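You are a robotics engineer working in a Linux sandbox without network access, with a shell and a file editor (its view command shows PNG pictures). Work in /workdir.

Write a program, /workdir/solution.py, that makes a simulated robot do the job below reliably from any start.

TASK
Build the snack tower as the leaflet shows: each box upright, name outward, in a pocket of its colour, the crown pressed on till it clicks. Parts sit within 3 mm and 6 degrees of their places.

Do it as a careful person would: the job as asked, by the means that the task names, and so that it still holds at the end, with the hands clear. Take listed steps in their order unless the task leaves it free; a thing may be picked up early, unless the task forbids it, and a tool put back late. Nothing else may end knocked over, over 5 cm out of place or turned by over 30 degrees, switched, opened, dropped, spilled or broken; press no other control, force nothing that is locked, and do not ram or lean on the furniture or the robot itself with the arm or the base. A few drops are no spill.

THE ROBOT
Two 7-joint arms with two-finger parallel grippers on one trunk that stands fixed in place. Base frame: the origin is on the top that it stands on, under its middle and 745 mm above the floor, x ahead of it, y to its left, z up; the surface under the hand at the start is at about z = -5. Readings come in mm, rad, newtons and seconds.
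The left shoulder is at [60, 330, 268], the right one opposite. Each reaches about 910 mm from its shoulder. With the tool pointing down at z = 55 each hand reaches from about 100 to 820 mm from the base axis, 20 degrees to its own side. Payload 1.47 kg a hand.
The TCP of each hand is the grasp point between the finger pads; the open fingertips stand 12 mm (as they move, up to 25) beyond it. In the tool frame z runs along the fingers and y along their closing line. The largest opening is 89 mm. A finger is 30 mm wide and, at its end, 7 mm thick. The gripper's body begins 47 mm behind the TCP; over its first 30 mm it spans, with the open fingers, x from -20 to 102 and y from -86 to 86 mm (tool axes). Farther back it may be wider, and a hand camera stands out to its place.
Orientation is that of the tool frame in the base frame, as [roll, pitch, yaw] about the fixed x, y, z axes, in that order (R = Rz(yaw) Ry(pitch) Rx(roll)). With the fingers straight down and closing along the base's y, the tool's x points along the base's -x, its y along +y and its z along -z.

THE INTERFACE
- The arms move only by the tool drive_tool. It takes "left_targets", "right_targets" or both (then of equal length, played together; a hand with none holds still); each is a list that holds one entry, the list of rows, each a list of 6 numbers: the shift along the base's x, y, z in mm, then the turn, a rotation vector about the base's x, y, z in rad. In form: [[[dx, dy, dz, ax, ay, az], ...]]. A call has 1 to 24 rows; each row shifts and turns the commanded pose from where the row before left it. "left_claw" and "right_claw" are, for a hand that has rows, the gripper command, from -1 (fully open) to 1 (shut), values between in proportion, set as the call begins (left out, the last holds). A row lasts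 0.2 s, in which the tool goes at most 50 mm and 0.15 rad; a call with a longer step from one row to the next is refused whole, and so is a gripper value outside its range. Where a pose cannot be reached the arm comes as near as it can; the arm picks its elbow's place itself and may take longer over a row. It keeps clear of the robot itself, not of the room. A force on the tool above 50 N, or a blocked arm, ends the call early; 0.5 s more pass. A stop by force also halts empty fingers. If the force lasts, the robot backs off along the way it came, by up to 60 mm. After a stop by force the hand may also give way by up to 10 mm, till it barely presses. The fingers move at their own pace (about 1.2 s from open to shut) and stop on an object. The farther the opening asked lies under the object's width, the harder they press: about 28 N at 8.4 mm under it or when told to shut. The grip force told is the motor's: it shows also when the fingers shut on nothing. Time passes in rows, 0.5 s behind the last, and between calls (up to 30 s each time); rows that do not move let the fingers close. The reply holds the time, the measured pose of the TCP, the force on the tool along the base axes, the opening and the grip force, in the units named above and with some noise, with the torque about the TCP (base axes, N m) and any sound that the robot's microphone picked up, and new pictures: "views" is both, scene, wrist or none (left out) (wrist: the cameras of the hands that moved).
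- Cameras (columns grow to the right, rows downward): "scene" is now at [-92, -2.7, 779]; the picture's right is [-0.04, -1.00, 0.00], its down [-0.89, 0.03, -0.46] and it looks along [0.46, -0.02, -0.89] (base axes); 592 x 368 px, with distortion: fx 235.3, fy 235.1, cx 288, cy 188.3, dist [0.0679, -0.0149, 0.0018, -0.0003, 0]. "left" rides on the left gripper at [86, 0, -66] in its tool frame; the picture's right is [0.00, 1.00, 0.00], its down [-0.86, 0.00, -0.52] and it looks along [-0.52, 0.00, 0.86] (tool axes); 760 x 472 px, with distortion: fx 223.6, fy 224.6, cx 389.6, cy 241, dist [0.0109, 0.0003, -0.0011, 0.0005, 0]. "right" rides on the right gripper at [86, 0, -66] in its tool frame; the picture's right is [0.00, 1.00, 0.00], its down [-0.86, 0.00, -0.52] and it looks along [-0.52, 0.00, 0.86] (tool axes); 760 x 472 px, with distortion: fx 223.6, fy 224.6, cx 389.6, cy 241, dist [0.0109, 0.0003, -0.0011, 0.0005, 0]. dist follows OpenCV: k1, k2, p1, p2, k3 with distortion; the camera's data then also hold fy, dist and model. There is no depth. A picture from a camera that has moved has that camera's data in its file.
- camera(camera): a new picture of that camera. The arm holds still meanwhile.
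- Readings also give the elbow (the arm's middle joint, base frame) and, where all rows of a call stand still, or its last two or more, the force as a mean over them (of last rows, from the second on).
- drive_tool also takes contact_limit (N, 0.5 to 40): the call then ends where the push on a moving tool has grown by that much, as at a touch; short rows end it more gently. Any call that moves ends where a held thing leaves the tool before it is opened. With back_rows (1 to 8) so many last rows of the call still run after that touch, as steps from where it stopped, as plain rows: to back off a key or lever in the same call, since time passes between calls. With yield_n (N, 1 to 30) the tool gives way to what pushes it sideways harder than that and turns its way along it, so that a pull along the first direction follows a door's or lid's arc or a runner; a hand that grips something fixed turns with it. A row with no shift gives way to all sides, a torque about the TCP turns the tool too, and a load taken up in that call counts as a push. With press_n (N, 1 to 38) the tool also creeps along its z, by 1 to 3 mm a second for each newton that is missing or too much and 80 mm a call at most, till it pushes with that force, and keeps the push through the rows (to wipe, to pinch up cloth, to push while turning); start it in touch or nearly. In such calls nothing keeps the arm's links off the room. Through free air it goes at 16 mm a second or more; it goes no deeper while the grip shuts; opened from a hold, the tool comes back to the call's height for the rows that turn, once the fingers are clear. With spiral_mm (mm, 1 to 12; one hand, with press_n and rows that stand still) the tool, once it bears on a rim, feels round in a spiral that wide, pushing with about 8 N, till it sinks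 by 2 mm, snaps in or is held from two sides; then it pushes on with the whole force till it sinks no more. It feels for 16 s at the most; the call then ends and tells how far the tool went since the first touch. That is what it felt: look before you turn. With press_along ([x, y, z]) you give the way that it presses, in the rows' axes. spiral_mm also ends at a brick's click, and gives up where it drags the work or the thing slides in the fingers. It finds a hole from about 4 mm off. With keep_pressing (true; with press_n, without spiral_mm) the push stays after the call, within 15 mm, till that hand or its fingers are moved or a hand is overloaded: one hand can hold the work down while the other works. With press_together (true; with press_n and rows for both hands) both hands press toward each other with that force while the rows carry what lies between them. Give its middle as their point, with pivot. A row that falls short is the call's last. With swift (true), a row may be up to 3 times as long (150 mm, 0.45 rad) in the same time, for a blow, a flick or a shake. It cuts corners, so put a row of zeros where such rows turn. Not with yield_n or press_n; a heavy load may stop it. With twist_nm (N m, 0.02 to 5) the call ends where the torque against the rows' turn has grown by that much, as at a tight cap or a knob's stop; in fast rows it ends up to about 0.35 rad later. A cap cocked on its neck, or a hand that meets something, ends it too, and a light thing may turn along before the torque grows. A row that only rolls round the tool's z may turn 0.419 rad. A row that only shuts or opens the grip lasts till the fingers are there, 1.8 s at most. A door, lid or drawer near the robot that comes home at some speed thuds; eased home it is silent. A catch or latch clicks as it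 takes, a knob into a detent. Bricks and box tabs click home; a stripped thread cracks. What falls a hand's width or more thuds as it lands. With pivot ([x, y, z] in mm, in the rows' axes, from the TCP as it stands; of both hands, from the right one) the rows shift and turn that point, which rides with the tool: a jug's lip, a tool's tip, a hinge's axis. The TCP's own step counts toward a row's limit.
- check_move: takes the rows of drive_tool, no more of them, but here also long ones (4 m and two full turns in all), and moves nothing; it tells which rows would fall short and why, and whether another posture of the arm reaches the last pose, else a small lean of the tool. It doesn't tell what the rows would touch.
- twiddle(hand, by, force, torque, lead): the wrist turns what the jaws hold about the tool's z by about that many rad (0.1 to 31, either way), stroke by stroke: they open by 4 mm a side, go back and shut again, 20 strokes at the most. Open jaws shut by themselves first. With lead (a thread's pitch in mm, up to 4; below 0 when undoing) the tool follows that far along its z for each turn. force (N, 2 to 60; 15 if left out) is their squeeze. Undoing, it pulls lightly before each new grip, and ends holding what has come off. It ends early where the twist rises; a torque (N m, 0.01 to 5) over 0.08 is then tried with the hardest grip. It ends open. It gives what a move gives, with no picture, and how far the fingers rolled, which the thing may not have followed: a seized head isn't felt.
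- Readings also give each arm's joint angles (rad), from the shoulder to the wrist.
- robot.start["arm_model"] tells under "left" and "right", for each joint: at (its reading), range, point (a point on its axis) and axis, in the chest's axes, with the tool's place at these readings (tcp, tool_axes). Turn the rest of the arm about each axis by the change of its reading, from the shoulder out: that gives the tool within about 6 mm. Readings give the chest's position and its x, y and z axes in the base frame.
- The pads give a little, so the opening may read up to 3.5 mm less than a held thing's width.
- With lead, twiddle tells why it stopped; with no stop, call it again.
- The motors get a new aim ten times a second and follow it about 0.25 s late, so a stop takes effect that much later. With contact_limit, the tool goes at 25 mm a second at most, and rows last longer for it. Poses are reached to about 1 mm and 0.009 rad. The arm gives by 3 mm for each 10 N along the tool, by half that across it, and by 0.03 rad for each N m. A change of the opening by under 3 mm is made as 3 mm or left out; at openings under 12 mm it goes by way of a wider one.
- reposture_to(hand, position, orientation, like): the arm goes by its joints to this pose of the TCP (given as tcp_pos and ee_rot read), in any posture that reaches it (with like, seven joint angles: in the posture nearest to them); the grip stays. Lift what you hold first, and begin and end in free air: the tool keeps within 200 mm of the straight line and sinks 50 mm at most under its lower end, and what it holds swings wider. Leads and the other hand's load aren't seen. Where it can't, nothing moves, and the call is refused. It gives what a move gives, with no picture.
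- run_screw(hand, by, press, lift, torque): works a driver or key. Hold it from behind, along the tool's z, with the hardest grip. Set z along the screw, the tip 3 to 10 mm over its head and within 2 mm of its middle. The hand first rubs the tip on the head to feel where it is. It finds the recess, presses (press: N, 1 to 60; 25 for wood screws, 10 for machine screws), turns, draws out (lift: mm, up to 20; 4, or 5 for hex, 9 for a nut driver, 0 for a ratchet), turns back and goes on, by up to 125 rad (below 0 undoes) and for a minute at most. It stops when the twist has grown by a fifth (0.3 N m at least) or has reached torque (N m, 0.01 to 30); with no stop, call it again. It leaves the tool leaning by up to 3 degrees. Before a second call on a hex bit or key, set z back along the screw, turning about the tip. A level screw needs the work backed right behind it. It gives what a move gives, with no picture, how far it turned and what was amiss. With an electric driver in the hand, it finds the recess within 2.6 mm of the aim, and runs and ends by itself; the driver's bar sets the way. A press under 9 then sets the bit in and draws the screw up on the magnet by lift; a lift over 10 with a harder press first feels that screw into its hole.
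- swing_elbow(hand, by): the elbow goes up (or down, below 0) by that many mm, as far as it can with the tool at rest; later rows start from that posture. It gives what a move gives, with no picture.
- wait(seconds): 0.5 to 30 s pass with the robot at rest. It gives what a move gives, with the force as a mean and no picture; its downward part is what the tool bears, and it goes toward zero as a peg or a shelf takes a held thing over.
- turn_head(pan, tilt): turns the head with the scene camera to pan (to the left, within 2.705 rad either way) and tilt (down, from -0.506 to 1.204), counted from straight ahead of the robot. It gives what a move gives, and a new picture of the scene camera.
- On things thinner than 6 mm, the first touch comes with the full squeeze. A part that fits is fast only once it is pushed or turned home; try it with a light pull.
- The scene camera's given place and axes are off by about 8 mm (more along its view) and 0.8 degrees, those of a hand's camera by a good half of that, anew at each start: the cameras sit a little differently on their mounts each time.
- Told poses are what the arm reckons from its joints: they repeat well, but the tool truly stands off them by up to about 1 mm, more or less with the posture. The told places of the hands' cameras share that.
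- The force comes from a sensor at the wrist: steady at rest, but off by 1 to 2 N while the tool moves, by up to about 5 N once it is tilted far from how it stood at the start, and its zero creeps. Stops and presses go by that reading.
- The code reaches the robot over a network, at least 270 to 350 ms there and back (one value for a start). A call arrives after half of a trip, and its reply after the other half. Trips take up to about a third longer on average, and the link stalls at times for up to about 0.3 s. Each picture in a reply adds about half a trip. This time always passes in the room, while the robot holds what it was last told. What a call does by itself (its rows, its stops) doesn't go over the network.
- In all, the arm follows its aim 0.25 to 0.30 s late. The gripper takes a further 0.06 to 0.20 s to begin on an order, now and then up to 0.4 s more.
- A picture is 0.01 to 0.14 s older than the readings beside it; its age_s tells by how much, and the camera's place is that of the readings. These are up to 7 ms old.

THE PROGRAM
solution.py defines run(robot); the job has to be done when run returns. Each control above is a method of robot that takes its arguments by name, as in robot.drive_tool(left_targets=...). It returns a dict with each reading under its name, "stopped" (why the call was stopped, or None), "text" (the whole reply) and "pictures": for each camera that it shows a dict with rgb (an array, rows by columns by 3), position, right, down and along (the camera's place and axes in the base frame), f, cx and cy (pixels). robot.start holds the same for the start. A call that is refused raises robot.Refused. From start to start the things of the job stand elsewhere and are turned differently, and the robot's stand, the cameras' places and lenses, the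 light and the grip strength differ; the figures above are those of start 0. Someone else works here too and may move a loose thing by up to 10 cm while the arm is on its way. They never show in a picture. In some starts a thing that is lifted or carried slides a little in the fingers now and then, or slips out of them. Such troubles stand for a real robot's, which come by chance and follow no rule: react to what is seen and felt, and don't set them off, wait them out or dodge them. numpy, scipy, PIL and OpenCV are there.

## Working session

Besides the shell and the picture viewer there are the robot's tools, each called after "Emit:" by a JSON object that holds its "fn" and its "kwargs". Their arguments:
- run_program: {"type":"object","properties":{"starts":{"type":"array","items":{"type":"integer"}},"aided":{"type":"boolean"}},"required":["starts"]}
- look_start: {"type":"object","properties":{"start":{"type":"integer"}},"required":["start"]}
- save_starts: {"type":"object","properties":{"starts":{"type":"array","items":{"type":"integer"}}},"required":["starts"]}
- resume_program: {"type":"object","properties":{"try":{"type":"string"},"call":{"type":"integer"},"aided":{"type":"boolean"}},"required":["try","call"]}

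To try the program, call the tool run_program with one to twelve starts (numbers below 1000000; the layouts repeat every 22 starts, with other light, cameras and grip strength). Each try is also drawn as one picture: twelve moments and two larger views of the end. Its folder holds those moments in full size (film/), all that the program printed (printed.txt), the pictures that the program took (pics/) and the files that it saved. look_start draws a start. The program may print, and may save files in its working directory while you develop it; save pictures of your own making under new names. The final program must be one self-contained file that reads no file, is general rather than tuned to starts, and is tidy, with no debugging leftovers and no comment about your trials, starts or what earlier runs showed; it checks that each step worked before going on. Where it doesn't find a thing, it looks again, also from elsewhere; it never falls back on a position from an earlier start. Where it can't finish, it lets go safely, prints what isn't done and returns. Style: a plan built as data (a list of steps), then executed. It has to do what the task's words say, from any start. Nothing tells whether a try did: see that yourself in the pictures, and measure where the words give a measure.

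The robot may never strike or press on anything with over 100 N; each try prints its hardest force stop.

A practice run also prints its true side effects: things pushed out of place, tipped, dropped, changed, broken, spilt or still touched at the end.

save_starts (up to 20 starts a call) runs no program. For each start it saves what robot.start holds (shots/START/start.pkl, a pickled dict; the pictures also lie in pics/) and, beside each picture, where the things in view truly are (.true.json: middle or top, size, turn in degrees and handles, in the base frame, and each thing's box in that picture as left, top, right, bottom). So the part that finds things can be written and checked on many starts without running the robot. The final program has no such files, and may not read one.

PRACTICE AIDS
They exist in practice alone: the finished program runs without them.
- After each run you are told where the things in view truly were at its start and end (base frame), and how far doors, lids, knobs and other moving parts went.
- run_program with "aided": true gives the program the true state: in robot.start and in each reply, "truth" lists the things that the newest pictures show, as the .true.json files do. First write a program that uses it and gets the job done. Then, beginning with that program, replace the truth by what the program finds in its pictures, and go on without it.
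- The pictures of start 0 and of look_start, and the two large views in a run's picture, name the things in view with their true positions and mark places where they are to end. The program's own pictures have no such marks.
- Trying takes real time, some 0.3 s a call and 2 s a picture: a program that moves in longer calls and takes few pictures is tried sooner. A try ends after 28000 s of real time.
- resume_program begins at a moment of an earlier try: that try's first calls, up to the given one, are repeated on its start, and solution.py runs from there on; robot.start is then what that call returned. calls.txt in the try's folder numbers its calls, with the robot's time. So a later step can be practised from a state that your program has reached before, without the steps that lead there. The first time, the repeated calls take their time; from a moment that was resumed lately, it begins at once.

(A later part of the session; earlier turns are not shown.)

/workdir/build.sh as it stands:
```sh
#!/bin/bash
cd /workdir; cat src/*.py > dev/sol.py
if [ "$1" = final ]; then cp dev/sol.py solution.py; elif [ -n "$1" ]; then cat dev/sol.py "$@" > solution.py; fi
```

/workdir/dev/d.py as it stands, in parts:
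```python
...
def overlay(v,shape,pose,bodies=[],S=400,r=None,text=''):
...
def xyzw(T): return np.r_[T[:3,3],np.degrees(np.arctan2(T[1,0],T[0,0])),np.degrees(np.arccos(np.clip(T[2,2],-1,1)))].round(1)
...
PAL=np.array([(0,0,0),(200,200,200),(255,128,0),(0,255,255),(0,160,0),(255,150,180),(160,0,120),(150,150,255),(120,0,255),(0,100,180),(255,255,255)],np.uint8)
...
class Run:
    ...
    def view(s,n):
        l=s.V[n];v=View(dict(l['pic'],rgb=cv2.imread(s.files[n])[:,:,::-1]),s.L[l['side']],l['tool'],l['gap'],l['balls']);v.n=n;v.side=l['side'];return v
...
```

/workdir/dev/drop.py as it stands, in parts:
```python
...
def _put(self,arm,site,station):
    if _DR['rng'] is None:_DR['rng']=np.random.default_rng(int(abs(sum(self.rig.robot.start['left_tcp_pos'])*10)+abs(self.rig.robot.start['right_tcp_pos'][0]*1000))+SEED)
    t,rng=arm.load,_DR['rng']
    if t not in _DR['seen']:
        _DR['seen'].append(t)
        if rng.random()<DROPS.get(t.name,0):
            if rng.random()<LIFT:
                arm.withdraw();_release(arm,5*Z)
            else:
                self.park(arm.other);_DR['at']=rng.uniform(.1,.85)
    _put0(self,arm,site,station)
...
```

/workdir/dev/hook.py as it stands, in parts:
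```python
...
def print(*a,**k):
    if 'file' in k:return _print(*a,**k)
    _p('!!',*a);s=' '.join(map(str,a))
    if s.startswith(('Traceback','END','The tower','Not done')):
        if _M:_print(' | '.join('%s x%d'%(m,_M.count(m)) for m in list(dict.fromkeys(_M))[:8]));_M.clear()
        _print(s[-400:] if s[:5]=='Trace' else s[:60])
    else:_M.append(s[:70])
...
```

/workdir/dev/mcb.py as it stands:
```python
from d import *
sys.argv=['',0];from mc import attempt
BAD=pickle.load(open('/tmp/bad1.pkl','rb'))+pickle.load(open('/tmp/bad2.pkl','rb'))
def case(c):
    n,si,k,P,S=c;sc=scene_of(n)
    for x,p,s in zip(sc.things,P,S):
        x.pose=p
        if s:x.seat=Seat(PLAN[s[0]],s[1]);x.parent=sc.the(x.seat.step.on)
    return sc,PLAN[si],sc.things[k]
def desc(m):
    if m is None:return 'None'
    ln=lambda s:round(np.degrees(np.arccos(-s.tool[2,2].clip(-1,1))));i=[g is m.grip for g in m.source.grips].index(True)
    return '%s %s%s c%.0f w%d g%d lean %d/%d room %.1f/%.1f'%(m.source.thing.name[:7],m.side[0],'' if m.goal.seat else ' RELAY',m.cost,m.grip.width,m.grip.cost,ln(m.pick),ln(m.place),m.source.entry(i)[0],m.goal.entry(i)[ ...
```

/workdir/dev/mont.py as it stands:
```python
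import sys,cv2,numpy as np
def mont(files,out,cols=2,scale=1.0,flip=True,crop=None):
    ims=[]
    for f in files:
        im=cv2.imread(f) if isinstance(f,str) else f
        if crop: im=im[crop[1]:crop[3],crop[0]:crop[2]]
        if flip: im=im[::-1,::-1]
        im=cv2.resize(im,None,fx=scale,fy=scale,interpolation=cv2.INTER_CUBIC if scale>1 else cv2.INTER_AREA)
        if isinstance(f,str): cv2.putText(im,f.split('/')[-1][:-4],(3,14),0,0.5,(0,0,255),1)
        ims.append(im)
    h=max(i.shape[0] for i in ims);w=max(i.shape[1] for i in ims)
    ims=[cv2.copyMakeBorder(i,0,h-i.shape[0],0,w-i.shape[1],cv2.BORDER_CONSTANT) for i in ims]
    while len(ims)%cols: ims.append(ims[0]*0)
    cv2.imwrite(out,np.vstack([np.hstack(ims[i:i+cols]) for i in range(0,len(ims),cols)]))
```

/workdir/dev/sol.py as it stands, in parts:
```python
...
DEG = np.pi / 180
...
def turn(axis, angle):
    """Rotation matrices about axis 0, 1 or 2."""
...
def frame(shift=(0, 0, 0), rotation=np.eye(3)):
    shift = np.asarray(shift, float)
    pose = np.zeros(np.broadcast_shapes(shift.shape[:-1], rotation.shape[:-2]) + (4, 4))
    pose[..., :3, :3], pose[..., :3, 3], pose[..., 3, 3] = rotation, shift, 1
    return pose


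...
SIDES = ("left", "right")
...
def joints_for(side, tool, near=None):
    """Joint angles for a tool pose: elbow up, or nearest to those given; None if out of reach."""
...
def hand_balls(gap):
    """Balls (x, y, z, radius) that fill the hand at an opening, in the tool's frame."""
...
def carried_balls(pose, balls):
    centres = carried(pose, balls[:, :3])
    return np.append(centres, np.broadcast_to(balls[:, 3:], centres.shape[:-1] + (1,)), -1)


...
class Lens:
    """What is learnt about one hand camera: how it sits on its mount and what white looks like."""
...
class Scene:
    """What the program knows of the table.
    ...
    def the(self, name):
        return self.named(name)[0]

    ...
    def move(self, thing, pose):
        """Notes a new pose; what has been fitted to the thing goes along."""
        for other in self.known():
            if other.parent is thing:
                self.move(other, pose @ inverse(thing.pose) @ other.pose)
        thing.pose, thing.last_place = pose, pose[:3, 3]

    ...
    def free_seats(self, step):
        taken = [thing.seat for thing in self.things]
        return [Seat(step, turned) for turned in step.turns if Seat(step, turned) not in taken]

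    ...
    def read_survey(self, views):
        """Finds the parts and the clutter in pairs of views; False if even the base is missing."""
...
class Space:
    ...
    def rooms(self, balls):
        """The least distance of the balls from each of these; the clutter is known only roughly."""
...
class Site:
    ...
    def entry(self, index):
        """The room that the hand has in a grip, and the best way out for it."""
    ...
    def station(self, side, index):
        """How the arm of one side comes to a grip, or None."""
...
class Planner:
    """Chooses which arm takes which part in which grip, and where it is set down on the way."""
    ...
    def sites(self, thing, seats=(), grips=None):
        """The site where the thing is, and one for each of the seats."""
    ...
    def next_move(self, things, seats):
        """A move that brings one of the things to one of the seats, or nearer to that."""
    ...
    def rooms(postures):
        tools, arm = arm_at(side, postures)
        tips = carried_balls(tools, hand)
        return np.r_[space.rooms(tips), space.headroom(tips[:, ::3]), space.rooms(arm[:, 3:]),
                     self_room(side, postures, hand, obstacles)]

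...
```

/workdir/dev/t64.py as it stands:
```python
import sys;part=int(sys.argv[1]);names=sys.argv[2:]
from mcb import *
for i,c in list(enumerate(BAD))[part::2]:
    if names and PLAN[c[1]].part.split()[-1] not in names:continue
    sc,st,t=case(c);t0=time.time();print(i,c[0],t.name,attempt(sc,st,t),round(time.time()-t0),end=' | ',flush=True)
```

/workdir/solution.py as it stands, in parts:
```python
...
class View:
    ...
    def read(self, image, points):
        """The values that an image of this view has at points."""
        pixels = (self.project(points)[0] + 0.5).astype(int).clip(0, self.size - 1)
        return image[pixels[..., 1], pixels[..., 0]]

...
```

```bash
cd /workdir/dev && export OMP_NUM_THREADS=1 && python - <<'E'
from mcb import *
sc,st,t=case(BAD[12]);pl=Planner(sc);print(xyzw(sc.the('base').pose),t.pose[2])
for k in range(3):
    m=pl.next_move([t],sc.free_seats(st));print(desc(m),xyzw(m.goal.pose),m.goal.pose[2]);sc.move(t,m.goal.pose)
s,g=pl.sites(t,sc.free_seats(st));g=g[0]
for i,gr in enumerate(s.grips):
    if gr.width==4 and np.isfinite(g.least_costs[i]) and s.space.rooms(carried_balls(s.tools[i],hand_balls(10)))[3]>0:
        print(i,round(g.least_costs[i]),round(s.entry(i)[0],1),round(g.entry(i)[0],1),g.tools[i][:3,2],[(bool(s.station(x,i)),bool(g.station(x,i)),joints_for(x,g.tools[i]) is not None) for x in SIDES])
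E
```

```text
[ 325.6 -403.6   -8.   -84.7    0. ] [ 0.   -1.    0.   -6.62]
topper r RELAY c33 w4 g10 lean 0/0 room 2.9/2.9 [ 344.  -214.6   -6.6    0.    90. ] [ 0.   -1.    0.   -6.62]
topper l RELAY c33 w4 g10 lean 0/0 room 2.9/2.9 [ 206.9 -196.9   -6.6   45.    90. ] [ 0.   -1.    0.   -6.62]
topper l RELAY c33 w4 g10 lean 0/0 room 2.9/2.9 [ 368.  -154.6   -6.6    0.    90. ] [ 0.   -1.    0.   -6.62]
49 3 0 7.4 [ 0.57  0.05 -0.82] [(False, False, False), (False, False, True)]
53 4 2.2 4.6 [ 0.67  0.06 -0.74] [(False, False, False), (False, False, False)]
54 7 3.1 0 [ 0.86  0.08 -0.5 ] [(False, False, False), (True, False, False)]
57 7 3.1 0 [ 0.86  0.08 -0.5 ] [(False, False, False), (True, False, False)]
```

```bash
cd /workdir
sed -i 's/rng.uniform(.1,.85)/rng.uniform(.08,.6)/' dev/drop.py && cat > /tmp/x.py <<'E'
SEED,LIFT,ATTEMPTS=1,0,10
DROPS={'crown':1,'topper':1,'tier':.4,'drum':.4,'yellow box':.1,'green box':.1,'purple box':.1,'large hoop':.3,'small hoop':.4}
E
./build.sh dev/hook.py dev/drop.py /tmp/x.py && python -c "import ast;ast.parse(open('solution.py').read())"
```

```text
(no output)
```

Emit:
{"fn": "run_program", "kwargs": {"starts": [44,45,46,47,48,49,50,52,53,55,57,58], "aided": true}}

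```text
start 44: the program ran to its end; ended at 1844 s after 795 calls; force stops 2, the hardest at 50 N; side effects: none; picture: runs/029_start44/film.png
truly, at the start (base frame, mm): tower base middle [293.0, 7.0, 12.0], turned -77.0 degrees; tower drum middle [428.0, 194.0, 44.0], turned 77.0 degrees; upper tier middle [506.0, -117.0, 37.0], turned -77.0 degrees; wafer snack box middle [213.0, 163.0, 34.0], turned -170.0 degrees; cracker snack box middle [269.0, 173.0, 34.0], turned 111.0 degrees; wafer snack box middle [126.0, 27.0, 34.0], turned -55.0 degrees; cracker snack box middle [169.0, 228.0, 34.0], turned 25.0 degrees; wafer snack box middle [179.0, 298.0, 34.0], turned -112.0 degrees; cracker snack box middle [369.0, 402.0, 34.0], turned 99.0 degrees; wafer snack box middle [459.0, 1.0, 34.0], turned -64.0 degrees; cracker snack box middle [110.0, 81.0, 34.0], turned 32.0 degrees; coconut snack box middle [69.0, 198.0, 27.0], turned -138.0 degrees; coconut snack box middle [253.0, 347.0, 27.0], turned -79.0 degrees; coconut snack box middle [424.0, 342.0, 27.0], turned -135.0 degrees; coconut snack box middle [256.0, 233.0, 27.0], turned 179.0 degrees; large ribbon hoop middle [336.0, -205.0, 15.0], turned -77.0 degrees
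truly, at the end (base frame, mm): tower base middle [293.0, 7.0, 12.0], turned -77.0 degrees; tower drum middle [294.0, 7.0, 58.0], turned -167.0 degrees; upper tier middle [294.0, 7.0, 130.0], turned -77.0 degrees; wafer snack box middle [227.0, -9.0, 48.0], turned -77.0 degrees; cracker snack box middle [258.0, -51.0, 48.0], turned -32.0 degrees; wafer snack box middle [359.0, 23.0, 48.0], turned 103.0 degrees; cracker snack box middle [329.0, 65.0, 48.0], turned 148.0 degrees; wafer snack box middle [278.0, 73.0, 48.0], turned -167.0 degrees; cracker snack box middle [235.0, 42.0, 48.0], turned -122.0 degrees; wafer snack box middle [309.0, -59.0, 48.0], turned 13.0 degrees; cracker snack box middle [351.0, -29.0, 48.0], turned 58.0 degrees; coconut snack box middle [330.0, 15.0, 125.0], turned 102.0 degrees; coconut snack box middle [286.0, 43.0, 125.0], turned -167.0 degrees; coconut snack box middle [302.0, -29.0, 125.0], turned 13.0 degrees; coconut snack box middle [258.0, -2.0, 125.0], turned -77.0 degrees; large ribbon hoop middle [288.0, 6.0, 45.0], turned -77.0 degrees
fit drum: the drum slipped out of the hand x1 | fit green box: the green box slipped out of the hand x1 | fit tier: the tier slipped out of the hand x1 | fit crown: the crown slipped out of the hand x1 | fit topper: the topper slipped out of the hand x1 | fit topper: the hand missed the topper x6 | fit topper: the hand met something beside the topper x3
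Not done: fit topper, centre topper, inspect crown
END real 1903 cpu 266 sim 1844 calls 795 pics 202

start 45: the program ran to its end; ended at 2269 s after 1002 calls; force stops 0; side effects: none; picture: runs/029_start45/film.png
truly, at the start (base frame, mm): tower base middle [321.0, -271.0, 14.0], turned -89.0 degrees; tower drum middle [500.0, 143.0, 47.0], turned 19.0 degrees; upper tier middle [507.0, -468.0, 40.0], turned -83.0 degrees; wafer snack box middle [374.0, -124.0, 37.0], turned 47.0 degrees; cracker snack box middle [283.0, 21.0, 37.0], turned 32.0 degrees; wafer snack box middle [333.0, -46.0, 37.0], turned 179.0 degrees; cracker snack box middle [312.0, -101.0, 37.0], turned -24.0 degrees; wafer snack box middle [485.0, -148.0, 37.0], turned -102.0 degrees; cracker snack box middle [193.0, -34.0, 37.0], turned -124.0 degrees; wafer snack box middle [551.0, -265.0, 37.0], turned 1.0 degrees; cracker snack box middle [500.0, 67.0, 37.0], turned 175.0 degrees; coconut snack box middle [270.0, 81.0, 30.0], turned 118.0 degrees; coconut snack box middle [225.0, -141.0, 30.0], turned -22.0 degrees; coconut snack box middle [457.0, -84.0, 30.0], turned 46.0 degrees; coconut snack box middle [368.0, 9.0, 30.0], turned -135.0 degrees; large ribbon hoop middle [157.0, -513.0, 18.0], turned 109.0 degrees
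truly, at the end (base frame, mm): tower base middle [321.0, -271.0, 14.0], turned -89.0 degrees; tower drum middle [321.0, -270.0, 61.0], turned -179.0 degrees; upper tier middle [321.0, -270.0, 133.0], turned 0.0 degrees; wafer snack box middle [320.0, -202.0, 51.0], turned -180.0 degrees; cracker snack box middle [368.0, -221.0, 51.0], turned 135.0 degrees; wafer snack box middle [253.0, -271.0, 51.0], turned -90.0 degrees; cracker snack box middle [274.0, -319.0, 51.0], turned -44.0 degrees; wafer snack box middle [322.0, -338.0, 51.0], turned 1.0 degrees; cracker snack box middle [271.0, -223.0, 51.0], turned -134.0 degrees; wafer snack box middle [389.0, -270.0, 51.0], turned 90.0 degrees; cracker snack box middle [370.0, -318.0, 51.0], turned 46.0 degrees; coconut snack box middle [358.0, -271.0, 128.0], turned 90.0 degrees; coconut snack box middle [285.0, -271.0, 128.0], turned -90.0 degrees; coconut snack box middle [322.0, -307.0, 128.0], turned 0.0 degrees; coconut snack box middle [322.0, -233.0, 128.0], turned -180.0 degrees; large ribbon hoop middle [321.0, -264.0, 48.0], turned -179.0 degrees
fit drum: the drum slipped out of the hand x1 | fit yellow box: the yellow box slipped out of the hand x1 | fit crown: the crown slipped out of the hand x1 | fit crown: the crown does not go down x1 | fit topper: the topper slipped out of the hand x2 | fit topper: the crown is no longer where it was x1 | fit topper: the topper is nowhere to be seen x7
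Not done: fit topper, centre topper, inspect crown
END real 2267 cpu 250 sim 2268 calls 1002 pics 283

start 46: the program ran to its end; ended at 576 s after 190 calls; force stops 0; side effects: none; picture: runs/029_start46/film.png
truly, at the start (base frame, mm): tower base middle [390.0, -300.0, 8.0], turned 108.0 degrees; tower drum middle [352.0, 26.0, 41.0], turned -148.0 degrees; upper tier middle [504.0, -502.0, 34.0], turned -109.0 degrees; wafer snack box middle [310.0, -139.0, 31.0], turned -44.0 degrees; cracker snack box middle [184.0, -266.0, 31.0], turned 57.0 degrees; wafer snack box middle [497.0, -137.0, 31.0], turned -12.0 degrees; cracker snack box middle [187.0, -170.0, 31.0], turned -164.0 degrees; wafer snack box middle [274.0, -83.0, 31.0], turned 108.0 degrees; cracker snack box middle [513.0, -28.0, 31.0], turned 68.0 degrees; wafer snack box middle [559.0, -247.0, 31.0], turned 51.0 degrees; cracker snack box middle [123.0, 2.0, 31.0], turned -18.0 degrees; coconut snack box middle [200.0, -35.0, 24.0], turned 146.0 degrees; coconut snack box middle [522.0, 51.0, 24.0], turned 144.0 degrees; coconut snack box middle [364.0, -99.0, 24.0], turned -128.0 degrees; coconut snack box middle [549.0, -164.0, 24.0], turned -81.0 degrees; large ribbon hoop middle [157.0, -530.0, 12.0], turned 125.0 degrees
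truly, at the end (base frame, mm): tower base middle [390.0, -300.0, 8.0], turned 108.0 degrees; tower drum middle [352.0, 26.0, 41.0], turned -148.0 degrees; upper tier middle [504.0, -502.0, 34.0], turned -109.0 degrees; wafer snack box middle [314.0, -141.0, 31.0], turned -43.0 degrees; cracker snack box middle [184.0, -266.0, 31.0], turned 57.0 degrees; wafer snack box middle [497.0, -137.0, 31.0], turned -12.0 degrees; cracker snack box middle [187.0, -170.0, 31.0], turned -164.0 degrees; wafer snack box middle [257.0, -110.0, 2.0], turned 66.0 degrees; cracker snack box middle [513.0, -28.0, 31.0], turned 68.0 degrees; wafer snack box middle [559.0, -247.0, 31.0], turned 51.0 degrees; cracker snack box middle [123.0, 2.0, 31.0], turned -18.0 degrees; coconut snack box middle [200.0, -35.0, 24.0], turned 146.0 degrees; coconut snack box middle [522.0, 51.0, 24.0], turned 144.0 degrees; coconut snack box middle [117.0, 111.0, 24.0], turned 0.0 degrees; coconut snack box middle [549.0, -164.0, 24.0], turned -81.0 degrees; large ribbon hoop middle [157.0, -530.0, 12.0], turned 125.0 degrees
fit drum: the yellow box slipped out of the hand x1 | fit drum: no hand can get at the part x9
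Not done: fit drum, fit yellow box, fit green box, inspect b
END real 824 cpu 206 sim 575 calls 190 pics 63

start 47: the program ran to its end; ended at 2157 s after 939 calls; force stops 0; side effects: none; picture: runs/029_start47/film.png
truly, at the start (base frame, mm): tower base middle [273.0, -114.0, 8.0], turned -100.0 degrees; tower drum middle [448.0, -119.0, 41.0], turned -143.0 degrees; upper tier middle [486.0, -310.0, 34.0], turned -90.0 degrees; wafer snack box middle [346.0, 82.0, 31.0], turned -92.0 degrees; cracker snack box middle [236.0, 95.0, 31.0], turned 113.0 degrees; wafer snack box middle [277.0, 162.0, 31.0], turned -61.0 degrees; cracker snack box middle [492.0, 213.0, 31.0], turned 101.0 degrees; wafer snack box middle [345.0, 169.0, 31.0], turned -45.0 degrees; cracker snack box middle [294.0, 34.0, 31.0], turned -31.0 degrees; wafer snack box middle [411.0, -194.0, 31.0], turned -90.0 degrees; cracker snack box middle [479.0, -5.0, 31.0], turned 58.0 degrees; coconut snack box middle [315.0, 263.0, 24.0], turned -154.0 degrees; coconut snack box middle [179.0, 131.0, 24.0], turned 164.0 degrees; coconut snack box middle [242.0, 263.0, 24.0], turned 30.0 degrees; coconut snack box middle [431.0, 197.0, 24.0], turned -99.0 degrees; large ribbon hoop middle [260.0, -328.0, 12.0], turned -93.0 degrees
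truly, at the end (base frame, mm): tower base middle [273.0, -114.0, 8.0], turned -100.0 degrees; tower drum middle [273.0, -114.0, 55.0], turned 80.0 degrees; upper tier middle [272.0, -114.0, 127.0], turned -99.0 degrees; wafer snack box middle [285.0, -47.0, 45.0], turned 170.0 degrees; cracker snack box middle [234.0, -59.0, 45.0], turned -145.0 degrees; wafer snack box middle [339.0, -127.0, 45.0], turned 80.0 degrees; cracker snack box middle [329.0, -76.0, 45.0], turned 125.0 degrees; wafer snack box middle [206.0, -102.0, 45.0], turned -100.0 degrees; cracker snack box middle [312.0, -170.0, 45.0], turned 35.0 degrees; wafer snack box middle [260.0, -181.0, 45.0], turned -10.0 degrees; cracker snack box middle [217.0, -152.0, 45.0], turned -55.0 degrees; coconut snack box middle [279.0, -78.0, 122.0], turned 171.0 degrees; coconut snack box middle [236.0, -109.0, 122.0], turned -99.0 degrees; coconut snack box middle [267.0, -151.0, 122.0], turned -9.0 degrees; coconut snack box middle [309.0, -121.0, 122.0], turned 80.0 degrees; large ribbon hoop middle [265.0, -113.0, 42.0], turned -100.0 degrees
fit drum: a part is no longer where it was x1 | fit yellow box: the yellow box slipped out of the hand x2 | fit tier: the tier slipped out of the hand x1 | fit small hoop: the small hoop slipped out of the hand x1 | fit crown: the crown slipped out of the hand x1 | fit topper: the topper slipped out of the hand x2 | fit topper: the topper is nowhere to be seen x4
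The tower is built.
END real 2153 cpu 272 sim 2156 calls 939 pics 259

start 48: the program ran to its end; ended at 698 s after 358 calls; force stops 0; side effects: none; picture: runs/029_start48/film.png
truly, at the start (base frame, mm): tower base middle [304.0, -350.0, 5.0], turned -92.0 degrees; tower drum middle [480.0, -218.0, 38.0], turned -1.0 degrees; upper tier middle [541.0, -512.0, 31.0], turned -84.0 degrees; wafer snack box middle [463.0, -374.0, 28.0], turned 6.0 degrees; cracker snack box middle [117.0, -107.0, 28.0], turned 71.0 degrees; wafer snack box middle [483.0, -37.0, 28.0], turned 9.0 degrees; cracker snack box middle [181.0, -156.0, 28.0], turned 0.0 degrees; wafer snack box middle [519.0, -340.0, 28.0], turned 111.0 degrees; cracker snack box middle [126.0, -215.0, 28.0], turned 65.0 degrees; wafer snack box middle [68.0, -58.0, 28.0], turned 109.0 degrees; cracker snack box middle [251.0, -224.0, 28.0], turned -171.0 degrees; coconut snack box middle [445.0, -136.0, 21.0], turned -69.0 degrees; coconut snack box middle [34.0, -236.0, 21.0], turned 40.0 degrees; coconut snack box middle [386.0, -222.0, 21.0], turned -16.0 degrees; coconut snack box middle [323.0, -18.0, 21.0], turned -147.0 degrees; large ribbon hoop middle [281.0, -554.0, 9.0], turned -94.0 degrees
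truly, at the end (base frame, mm): tower base middle [304.0, -350.0, 5.0], turned -92.0 degrees; tower drum middle [480.0, -218.0, 38.0], turned -1.0 degrees; upper tier middle [541.0, -512.0, 31.0], turned -84.0 degrees; wafer snack box middle [463.0, -374.0, 28.0], turned 6.0 degrees; cracker snack box middle [117.0, -107.0, 28.0], turned 71.0 degrees; wafer snack box middle [483.0, -37.0, 28.0], turned 9.0 degrees; cracker snack box middle [181.0, -156.0, 28.0], turned 0.0 degrees; wafer snack box middle [519.0, -340.0, 28.0], turned 111.0 degrees; cracker snack box middle [126.0, -215.0, 28.0], turned 65.0 degrees; wafer snack box middle [68.0, -58.0, 28.0], turned 109.0 degrees; cracker snack box middle [251.0, -224.0, 28.0], turned -171.0 degrees; coconut snack box middle [445.0, -136.0, 21.0], turned -69.0 degrees; coconut snack box middle [34.0, -236.0, 21.0], turned 40.0 degrees; coconut snack box middle [386.0, -222.0, 21.0], turned -16.0 degrees; coconut snack box middle [323.0, -18.0, 21.0], turned -147.0 degrees; large ribbon hoop middle [281.0, -554.0, 9.0], turned -94.0 degrees
survey table: there is no base to be seen on the table x10
Not done: survey table, stand base, fit drum, fit yellow box
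END real 614 cpu 37 sim 698 calls 358 pics 154

start 49: the program ran to its end; ended at 1801 s after 558 calls; force stops 0; side effects: none; picture: runs/029_start49/film.png
truly, at the start (base frame, mm): tower base middle [326.0, -403.0, 11.0], turned 5.0 degrees; tower drum middle [466.0, -353.0, 44.0], turned 178.0 degrees; upper tier middle [541.0, -558.0, 37.0], turned -84.0 degrees; cracker snack box middle [544.0, -44.0, 33.0], turned -35.0 degrees; wafer snack box middle [532.0, -290.0, 33.0], turned -31.0 degrees; cracker snack box middle [154.0, -67.0, 33.0], turned 129.0 degrees; wafer snack box middle [332.0, -87.0, 33.0], turned 76.0 degrees; cracker snack box middle [168.0, -244.0, 33.0], turned 127.0 degrees; wafer snack box middle [274.0, -80.0, 33.0], turned 26.0 degrees; cracker snack box middle [471.0, -193.0, 33.0], turned 15.0 degrees; coconut snack box middle [285.0, -256.0, 27.0], turned 114.0 degrees; coconut snack box middle [382.0, -203.0, 27.0], turned 46.0 degrees; coconut snack box middle [471.0, -258.0, 27.0], turned 97.0 degrees; coconut snack box middle [112.0, -169.0, 27.0], turned -45.0 degrees; large ribbon hoop middle [314.0, -610.0, 15.0], turned -82.0 degrees; small ribbon hoop middle [526.0, -707.0, 11.0], turned -78.0 degrees
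truly, at the end (base frame, mm): tower base middle [310.0, -460.0, 11.0], turned -9.0 degrees; tower drum middle [329.0, -603.0, 24.0], turned 94.0 degrees; upper tier middle [541.0, -558.0, 37.0], turned -84.0 degrees; wafer snack box middle [151.0, -473.0, 33.0], turned -110.0 degrees; cracker snack box middle [544.0, -44.0, 33.0], turned -35.0 degrees; wafer snack box middle [532.0, -290.0, 33.0], turned -31.0 degrees; cracker snack box middle [154.0, -67.0, 33.0], turned 129.0 degrees; wafer snack box middle [332.0, -87.0, 33.0], turned 76.0 degrees; cracker snack box middle [168.0, -244.0, 33.0], turned 127.0 degrees; wafer snack box middle [274.0, -80.0, 33.0], turned 26.0 degrees; cracker snack box middle [471.0, -193.0, 33.0], turned 15.0 degrees; coconut snack box middle [285.0, -256.0, 27.0], turned 114.0 degrees; coconut snack box middle [382.0, -203.0, 27.0], turned 46.0 degrees; coconut snack box middle [471.0, -258.0, 27.0], turned 97.0 degrees; coconut snack box middle [112.0, -169.0, 27.0], turned -45.0 degrees; large ribbon hoop middle [307.0, -645.0, 15.0], turned -85.0 degrees
fit drum: the drum slipped out of the hand x1 | fit drum: the right hand did not get where it was sent x5 | fit drum: the base is no longer where it was x2 | fit drum: the hand met something beside the drum x1 | fit drum: the drum does not go down x1
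Not done: fit drum, fit yellow box, fit green box, inspect b
END real 1830 cpu 94 sim 1801 calls 557 pics 140

start 50: the program ran to its end; ended at 1029 s after 497 calls; force stops 0; side effects: none; picture: runs/029_start50/film.png
truly, at the start (base frame, mm): tower base middle [326.0, -225.0, 14.0], turned -85.0 degrees; tower drum middle [426.0, -63.0, 46.0], turned 81.0 degrees; upper tier middle [383.0, -398.0, 39.0], turned -175.0 degrees; wafer snack box middle [189.0, -174.0, 36.0], turned 164.0 degrees; cracker snack box middle [474.0, 122.0, 36.0], turned 84.0 degrees; wafer snack box middle [181.0, -232.0, 36.0], turned 16.0 degrees; cracker snack box middle [490.0, -300.0, 36.0], turned 59.0 degrees; wafer snack box middle [113.0, -175.0, 36.0], turned 45.0 degrees; cracker snack box middle [342.0, -73.0, 36.0], turned 26.0 degrees; wafer snack box middle [250.0, -49.0, 36.0], turned 36.0 degrees; cracker snack box middle [472.0, -217.0, 36.0], turned 27.0 degrees; coconut snack box middle [110.0, -16.0, 29.0], turned 167.0 degrees; coconut snack box middle [206.0, 72.0, 29.0], turned 48.0 degrees; coconut snack box middle [367.0, 118.0, 29.0], turned -179.0 degrees; coconut snack box middle [333.0, 2.0, 29.0], turned -134.0 degrees; large ribbon hoop middle [212.0, -446.0, 17.0], turned 3.0 degrees
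truly, at the end (base frame, mm): tower base middle [326.0, -225.0, 14.0], turned -85.0 degrees; tower drum middle [326.0, -225.0, 60.0], turned 95.0 degrees; upper tier middle [327.0, -224.0, 132.0], turned 5.0 degrees; wafer snack box middle [332.0, -293.0, 50.0], turned 4.0 degrees; cracker snack box middle [275.0, -180.0, 50.0], turned -131.0 degrees; wafer snack box middle [321.0, -156.0, 50.0], turned -175.0 degrees; cracker snack box middle [370.0, -173.0, 50.0], turned 140.0 degrees; wafer snack box middle [395.0, -218.0, 50.0], turned 95.0 degrees; cracker snack box middle [282.0, -277.0, 50.0], turned -39.0 degrees; wafer snack box middle [258.0, -230.0, 50.0], turned -85.0 degrees; cracker snack box middle [378.0, -268.0, 50.0], turned 50.0 degrees; coconut snack box middle [324.0, -187.0, 127.0], turned -175.0 degrees; coconut snack box middle [330.0, -261.0, 127.0], turned 5.0 degrees; coconut snack box middle [364.0, -221.0, 127.0], turned 95.0 degrees; coconut snack box middle [290.0, -228.0, 127.0], turned -85.0 degrees; large ribbon hoop middle [321.0, -224.0, 47.0], turned -85.0 degrees
fit large hoop: a part is no longer where it was x1 | fit tier: the tier slipped out of the hand x1 | fit small hoop: the small hoop slipped out of the hand x1 | fit small hoop: the small hoop stands otherwise than it did x9
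Not done: fit small hoop, centre small hoop, fit crown, pres
END real 1180 cpu 129 sim 1029 calls 497 pics 134

start 52: the program ran to its end; ended at 1632 s after 732 calls; force stops 0; side effects: none; picture: runs/029_start52/film.png
truly, at the start (base frame, mm): tower base middle [273.0, -227.0, 8.0], turned -102.0 degrees; tower drum middle [421.0, 81.0, 41.0], turned 52.0 degrees; upper tier middle [430.0, -446.0, 34.0], turned -99.0 degrees; wafer snack box middle [142.0, -58.0, 30.0], turned 124.0 degrees; cracker snack box middle [495.0, 106.0, 30.0], turned -106.0 degrees; wafer snack box middle [153.0, -128.0, 30.0], turned 107.0 degrees; cracker snack box middle [125.0, 14.0, 30.0], turned -173.0 degrees; wafer snack box middle [431.0, -312.0, 30.0], turned -148.0 degrees; cracker snack box middle [412.0, -200.0, 30.0], turned 60.0 degrees; wafer snack box middle [423.0, -33.0, 30.0], turned 53.0 degrees; cracker snack box middle [220.0, -77.0, 30.0], turned 37.0 degrees; coconut snack box middle [265.0, 9.0, 24.0], turned 67.0 degrees; coconut snack box middle [219.0, 42.0, 24.0], turned 55.0 degrees; coconut snack box middle [416.0, -108.0, 24.0], turned 43.0 degrees; coconut snack box middle [202.0, 186.0, 24.0], turned -127.0 degrees; large ribbon hoop middle [209.0, -453.0, 12.0], turned -98.0 degrees
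truly, at the end (base frame, mm): tower base middle [273.0, -227.0, 8.0], turned -102.0 degrees; tower drum middle [273.0, -227.0, 55.0], turned 77.0 degrees; upper tier middle [273.0, -228.0, 127.0], turned -103.0 degrees; wafer snack box middle [288.0, -160.0, 44.0], turned 168.0 degrees; cracker snack box middle [236.0, -171.0, 44.0], turned -147.0 degrees; wafer snack box middle [340.0, -241.0, 44.0], turned 78.0 degrees; cracker snack box middle [215.0, -264.0, 44.0], turned -57.0 degrees; wafer snack box middle [207.0, -213.0, 44.0], turned -102.0 degrees; cracker snack box middle [330.0, -191.0, 44.0], turned 122.0 degrees; wafer snack box middle [259.0, -294.0, 44.0], turned -13.0 degrees; cracker snack box middle [310.0, -285.0, 44.0], turned 33.0 degrees; coconut snack box middle [310.0, -237.0, 122.0], turned 77.0 degrees; coconut snack box middle [265.0, -264.0, 122.0], turned -13.0 degrees; coconut snack box middle [282.0, -192.0, 122.0], turned 167.0 degrees; coconut snack box middle [238.0, -220.0, 122.0], turned -103.0 degrees; large ribbon hoop middle [272.0, -234.0, 42.0], turned -12.0 degrees
fit drum: a part is no longer where it was x1 | fit large hoop: the large hoop stands otherwise than it did x1 | fit tier: the tier slipped out of the hand x1 | fit small hoop: the small hoop slipped out of the hand x1 | fit crown: the crown slipped out of the hand x1 | fit topper: the topper slipped out of the hand x1 | fit topper: the hand missed the topper x5 | fit topper: the hand met something beside the topper x4
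Not done: fit topper, centre topper, inspect crown
END real 1693 cpu 199 sim 1631 calls 732 pics 187

start 53: the program ran to its end; ended at 1614 s after 624 calls; force stops 0; side effects: none; picture: runs/029_start53/film.png
truly, at the start (base frame, mm): tower base middle [267.0, -334.0, 10.0], turned -5.0 degrees; tower drum middle [462.0, -349.0, 42.0], turned -175.0 degrees; upper tier middle [445.0, -539.0, 35.0], turned -94.0 degrees; wafer snack box middle [373.0, -39.0, 32.0], turned 138.0 degrees; cracker snack box middle [465.0, -119.0, 32.0], turned -31.0 degrees; wafer snack box middle [289.0, -34.0, 32.0], turned -9.0 degrees; cracker snack box middle [138.0, 18.0, 32.0], turned 153.0 degrees; wafer snack box middle [261.0, -86.0, 32.0], turned 107.0 degrees; cracker snack box middle [150.0, -157.0, 32.0], turned 55.0 degrees; wafer snack box middle [487.0, -189.0, 32.0], turned 166.0 degrees; cracker snack box middle [458.0, -56.0, 32.0], turned -114.0 degrees; coconut snack box middle [135.0, -222.0, 25.0], turned -125.0 degrees; coconut snack box middle [295.0, 30.0, 25.0], turned 44.0 degrees; coconut snack box middle [68.0, -109.0, 25.0], turned -132.0 degrees; coconut snack box middle [483.0, -266.0, 25.0], turned -6.0 degrees; large ribbon hoop middle [48.0, -520.0, 13.0], turned 179.0 degrees
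truly, at the end (base frame, mm): tower base middle [282.0, -334.0, 10.0], turned -5.0 degrees; tower drum middle [282.0, -334.0, 56.0], turned 174.0 degrees; upper tier middle [282.0, -334.0, 128.0], turned -96.0 degrees; wafer snack box middle [350.0, -339.0, 46.0], turned 85.0 degrees; cracker snack box middle [326.0, -386.0, 46.0], turned 40.0 degrees; wafer snack box middle [214.0, -327.0, 46.0], turned -95.0 degrees; cracker snack box middle [334.0, -290.0, 46.0], turned 129.0 degrees; wafer snack box middle [288.0, -266.0, 46.0], turned 175.0 degrees; cracker snack box middle [230.0, -377.0, 46.0], turned -50.0 degrees; wafer snack box middle [276.0, -402.0, 46.0], turned -5.0 degrees; cracker snack box middle [238.0, -281.0, 46.0], turned -140.0 degrees; coconut snack box middle [319.0, -338.0, 123.0], turned 84.0 degrees; coconut snack box middle [246.0, -330.0, 123.0], turned -96.0 degrees; coconut snack box middle [286.0, -297.0, 123.0], turned 174.0 degrees; coconut snack box middle [279.0, -371.0, 123.0], turned -6.0 degrees; large ribbon hoop middle [282.0, -339.0, 43.0], turned -5.0 degrees
fit yellow box: the yellow box slipped out of the hand x1 | fit large hoop: the large hoop stands otherwise than it did x1 | fit purple box: the purple box slipped out of the hand x1 | fit crown: the crown slipped out of the hand x1 | fit crown: the crown stands otherwise than it did x9
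Not done: fit crown, press crown, fit topper, centre topper,
END real 1869 cpu 430 sim 1613 calls 624 pics 166

start 55: the program ran to its end; ended at 1088 s after 499 calls; force stops 0; side effects: none; picture: runs/029_start55/film.png
truly, at the start (base frame, mm): tower base middle [334.0, -9.0, 12.0], turned -79.0 degrees; tower drum middle [274.0, 124.0, 45.0], turned 104.0 degrees; upper tier middle [525.0, -149.0, 38.0], turned -76.0 degrees; wafer snack box middle [300.0, 213.0, 35.0], turned -39.0 degrees; cracker snack box middle [66.0, 110.0, 35.0], turned 37.0 degrees; wafer snack box middle [345.0, 351.0, 35.0], turned -156.0 degrees; cracker snack box middle [203.0, -95.0, 35.0], turned 101.0 degrees; wafer snack box middle [515.0, 29.0, 35.0], turned 69.0 degrees; cracker snack box middle [161.0, 10.0, 35.0], turned -88.0 degrees; wafer snack box middle [303.0, 283.0, 35.0], turned 35.0 degrees; cracker snack box middle [382.0, 443.0, 35.0], turned 123.0 degrees; coconut snack box middle [225.0, 241.0, 28.0], turned 16.0 degrees; coconut snack box middle [365.0, 139.0, 28.0], turned -65.0 degrees; coconut snack box middle [228.0, 369.0, 28.0], turned 34.0 degrees; coconut snack box middle [249.0, 193.0, 28.0], turned 115.0 degrees; large ribbon hoop middle [337.0, -221.0, 16.0], turned -83.0 degrees
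truly, at the end (base frame, mm): tower base middle [329.0, -6.0, 12.0], turned -79.0 degrees; tower drum middle [329.0, -6.0, 59.0], turned 11.0 degrees; upper tier middle [329.0, -6.0, 131.0], turned 102.0 degrees; wafer snack box middle [315.0, 61.0, 49.0], turned -169.0 degrees; cracker snack box middle [367.0, 51.0, 49.0], turned 147.0 degrees; wafer snack box middle [341.0, -74.0, 49.0], turned 11.0 degrees; cracker snack box middle [385.0, -44.0, 49.0], turned 56.0 degrees; wafer snack box middle [262.0, -20.0, 49.0], turned -79.0 degrees; cracker snack box middle [291.0, -63.0, 49.0], turned -34.0 degrees; wafer snack box middle [395.0, 7.0, 49.0], turned 101.0 degrees; cracker snack box middle [272.0, 32.0, 49.0], turned -124.0 degrees; coconut snack box middle [364.0, 1.0, 126.0], turned 102.0 degrees; coconut snack box middle [293.0, -14.0, 126.0], turned -78.0 degrees; coconut snack box middle [201.0, 147.0, 6.0], turned -48.0 degrees; coconut snack box middle [336.0, -42.0, 126.0], turned 12.0 degrees; large ribbon hoop middle [322.0, -6.0, 46.0], turned -79.0 degrees
fit yellow box: the yellow box slipped out of the hand x1 | fit purple box: the purple box slipped out of the hand x1 | fit purple box: the purple box stands otherwise than it did x9
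Not done: fit purple box, inspect tier, fit small hoop, cent
END real 1223 cpu 143 sim 1087 calls 498 pics 124

start 57: the program ran to its end; ended at 3010 s after 1593 calls; force stops 0; side effects: none; picture: runs/029_start57/film.png
truly, at the start (base frame, mm): tower base middle [342.0, -83.0, 7.0], turned -92.0 degrees; tower drum middle [423.0, 197.0, 40.0], turned -21.0 degrees; upper tier middle [475.0, -290.0, 33.0], turned -89.0 degrees; wafer snack box middle [534.0, -88.0, 29.0], turned -72.0 degrees; cracker snack box middle [314.0, 208.0, 29.0], turned -10.0 degrees; wafer snack box middle [210.0, -28.0, 29.0], turned 65.0 degrees; cracker snack box middle [526.0, 108.0, 29.0], turned -176.0 degrees; wafer snack box middle [96.0, 128.0, 29.0], turned 170.0 degrees; cracker snack box middle [260.0, 105.0, 29.0], turned -160.0 degrees; wafer snack box middle [344.0, 93.0, 29.0], turned 25.0 degrees; cracker snack box middle [195.0, 151.0, 29.0], turned -79.0 degrees; coconut snack box middle [233.0, 212.0, 23.0], turned -17.0 degrees; coconut snack box middle [402.0, 88.0, 23.0], turned 117.0 degrees; coconut snack box middle [439.0, 271.0, 23.0], turned -70.0 degrees; coconut snack box middle [551.0, 247.0, 23.0], turned 114.0 degrees; large ribbon hoop middle [248.0, -325.0, 11.0], turned -79.0 degrees
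truly, at the end (base frame, mm): tower base middle [342.0, -83.0, 7.0], turned -92.0 degrees; tower drum middle [342.0, -82.0, 54.0], turned -2.0 degrees; upper tier middle [475.0, -290.0, 33.0], turned -89.0 degrees; wafer snack box middle [534.0, -88.0, 29.0], turned -72.0 degrees; cracker snack box middle [314.0, 208.0, 29.0], turned -10.0 degrees; wafer snack box middle [164.0, 49.0, 29.0], turned 0.0 degrees; cracker snack box middle [526.0, 108.0, 29.0], turned -176.0 degrees; wafer snack box middle [275.0, -81.0, 43.0], turned -92.0 degrees; cracker snack box middle [260.0, 105.0, 29.0], turned -160.0 degrees; wafer snack box middle [303.0, -46.0, 43.0], turned -47.0 degrees; cracker snack box middle [195.0, 151.0, 29.0], turned -79.0 degrees; coconut snack box middle [233.0, 212.0, 23.0], turned -17.0 degrees; coconut snack box middle [402.0, 88.0, 23.0], turned 117.0 degrees; coconut snack box middle [439.0, 271.0, 23.0], turned -70.0 degrees; coconut snack box middle [551.0, 247.0, 23.0], turned 114.0 degrees; large ribbon hoop middle [248.0, -325.0, 11.0], turned -79.0 degrees
fit yellow box: the yellow box slipped out of the hand x2 | fit yellow box: the yellow box does not come to sit right x8
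Not done: fit yellow box, fit green box, inspect base, fit l
END real 2817 cpu 336 sim 3009 calls 1593 pics 457

start 58: the program ran to its end; ended at 2896 s after 1157 calls; force stops 0; side effects: none; picture: runs/029_start58/film.png
truly, at the start (base frame, mm): tower base middle [298.0, -273.0, 9.0], turned -100.0 degrees; tower drum middle [422.0, 49.0, 41.0], turned 113.0 degrees; upper tier middle [439.0, -486.0, 35.0], turned -96.0 degrees; wafer snack box middle [463.0, -234.0, 31.0], turned -100.0 degrees; cracker snack box middle [303.0, -129.0, 31.0], turned -25.0 degrees; wafer snack box middle [340.0, -44.0, 31.0], turned -123.0 degrees; cracker snack box middle [79.0, -184.0, 31.0], turned 67.0 degrees; wafer snack box middle [117.0, 43.0, 31.0], turned 60.0 degrees; cracker snack box middle [243.0, 82.0, 31.0], turned -11.0 degrees; wafer snack box middle [171.0, 124.0, 31.0], turned -11.0 degrees; cracker snack box middle [146.0, -64.0, 31.0], turned 122.0 degrees; coconut snack box middle [210.0, 29.0, 25.0], turned 158.0 degrees; coconut snack box middle [165.0, -152.0, 25.0], turned -84.0 degrees; coconut snack box middle [346.0, 78.0, 25.0], turned 8.0 degrees; coconut snack box middle [397.0, -110.0, 25.0], turned 6.0 degrees; large ribbon hoop middle [211.0, -523.0, 13.0], turned -121.0 degrees
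truly, at the end (base frame, mm): tower base middle [298.0, -274.0, 9.0], turned -100.0 degrees; tower drum middle [298.0, -273.0, 55.0], turned 80.0 degrees; upper tier middle [299.0, -273.0, 128.0], turned -10.0 degrees; wafer snack box middle [365.0, -286.0, 45.0], turned 80.0 degrees; cracker snack box middle [354.0, -234.0, 45.0], turned 125.0 degrees; wafer snack box middle [232.0, -263.0, 45.0], turned -100.0 degrees; cracker snack box middle [337.0, -329.0, 45.0], turned 35.0 degrees; wafer snack box middle [310.0, -206.0, 45.0], turned 170.0 degrees; cracker snack box middle [243.0, -313.0, 45.0], turned -54.0 degrees; wafer snack box middle [286.0, -340.0, 45.0], turned -10.0 degrees; cracker snack box middle [258.0, -218.0, 45.0], turned -145.0 degrees; coconut snack box middle [305.0, -237.0, 123.0], turned 170.0 degrees; coconut snack box middle [263.0, -267.0, 123.0], turned -100.0 degrees; coconut snack box middle [292.0, -310.0, 123.0], turned -10.0 degrees; coconut snack box middle [336.0, -279.0, 123.0], turned 80.0 degrees; large ribbon hoop middle [298.0, -277.0, 43.0], turned -10.0 degrees
fit tier: the tier slipped out of the hand x1 | fit tier: the tier stands otherwise than it did x2 | fit tier: the tier does not go down x1 | fit tier: the tier did not stay where it was put x1 | fit crown: the crown slipped out of the hand x1 | fit crown: the crown stands otherwise than it did x2 | fit crown: the left hand did not get where it was sent x2 | fit topper: the topper slipped out of the hand x1
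The tower is built.
END real 2854 cpu 336 sim 2895 calls 1156 pics 331
```

```bash
cd /workdir
cd dev; export OMP_NUM_THREADS=1; cat > t60.py <<'E'
from d import *
import sol
R=Run('028_start48');R.L={a:Lens() for a in SIDES};V=[R.view(n) for n in range(16)]
J=[];_e=Scene.examine
def ex(s,t,p,pose,fr):
    r=_e(s,t,p,pose,fr);print(t.name,xyzw(pose),xyzw(r.pose),'m%.2f q%.2f s%.2f w%d n%d'%(r.merit,*r[1:]));return r
Scene.examine=ex
_c=Scene.calibrate
def cal(s,v):
    print('before',xyzw(s.the('base').pose));_c(s,v);print('after',xyzw(s.the('base').pose),[l.error for l in R.L.values()])
Scene.calibrate=cal
sc=Scene();print(sc.read_survey(V),[l.white for l in R.L.values()])
P=frame((304,-350,-11),turn(2,-92*DEG));ims=[]
for n in (4,8,10,12,14):
    v=V[n];ims.append(overlay(v,sc.the('base').shape,P,[],260,r=130,text=str(n)))
for n in (4,8,10,12,14):
    v=V[n];w=copy(v);w.rgb=PAL[v.labels][:,:,::-1].copy();ims.append(overlay(w,sc.the('base').shape,P,[],260,r=130,text=str(n)))
mont(ims,'/tmp/a.png',cols=5,flip=False)
E
python t60.py 2>&1 | head -20 | cut -c1-220
```

```text
Traceback (most recent call last):
  File "/workdir/dev/t60.py", line 3, in <module>
    R=Run('028_start48');R.L={a:Lens() for a in SIDES};V=[R.view(n) for n in range(16)]
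  File "/workdir/dev/d.py", line 67, in __init__
    s.dir=glob.glob(f'/workdir/runs/{name}')[0];s.log=pickle.load(open(s.dir+'/log.pkl','rb'));s.V=s.log['views']
          ~~~~~~~~~~~~~~~~~~~~~~~~~~~~~~~~~~^^^
IndexError: list index out of range
```

View /tmp/a.png

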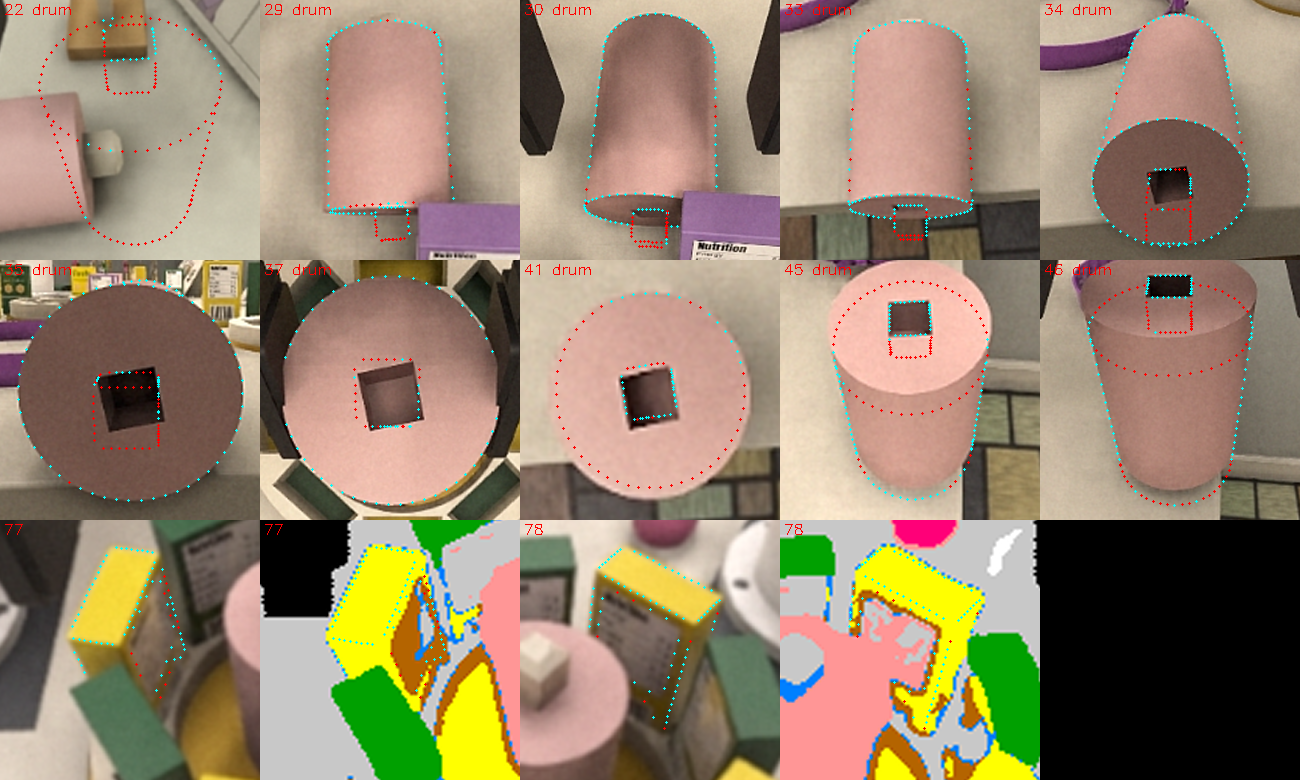

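```bash
cd /workdir/dev; export OMP_NUM_THREADS=1; sed -i 's/028_start48/029_start48/' t60.py; python t60.py 2>&1 | head -14 | cut -c1-220
```

```text
before [ 304.8 -347.8    0.   -94.7    0. ]
after [ 304.3 -348.9   -9.8  -92.     0. ] [array([ 3.05,  0.63, -0.95,  0.  ,  0.01,  0.  ]), array([ 1.26,  2.43, -0.49, -0.  , -0.  , -0.  ])]
base [ 299.  -346.8  -12.2   90.1    0. ] [ 303.6 -351.4  -12.2   88.2    0. ] m0.65 q0.29 s0.48 w20460 n1758
base [ 256.8 -329.4  -12.2   44.6    0. ] [ 256.6 -328.3  -12.2   43.2    0. ] m0.09 q-0.12 s0.17 w16534 n1752
base [   0.  -114.8  -12.2   47.3    0. ] [   0.9 -114.3  -12.2   47.6    0. ] m0.15 q-0.12 s0.22 w6284 n1162
base [ 318.2 -357.8  -12.2  159.2    0. ] [ 315.8 -357.5  -12.2  159.2    0. ] m0.25 q-0.08 s0.30 w17849 n1713
False [array([1.07, 1.  , 0.86], dtype=float32), array([1.07, 1.  , 0.9 ], dtype=float32)]
```

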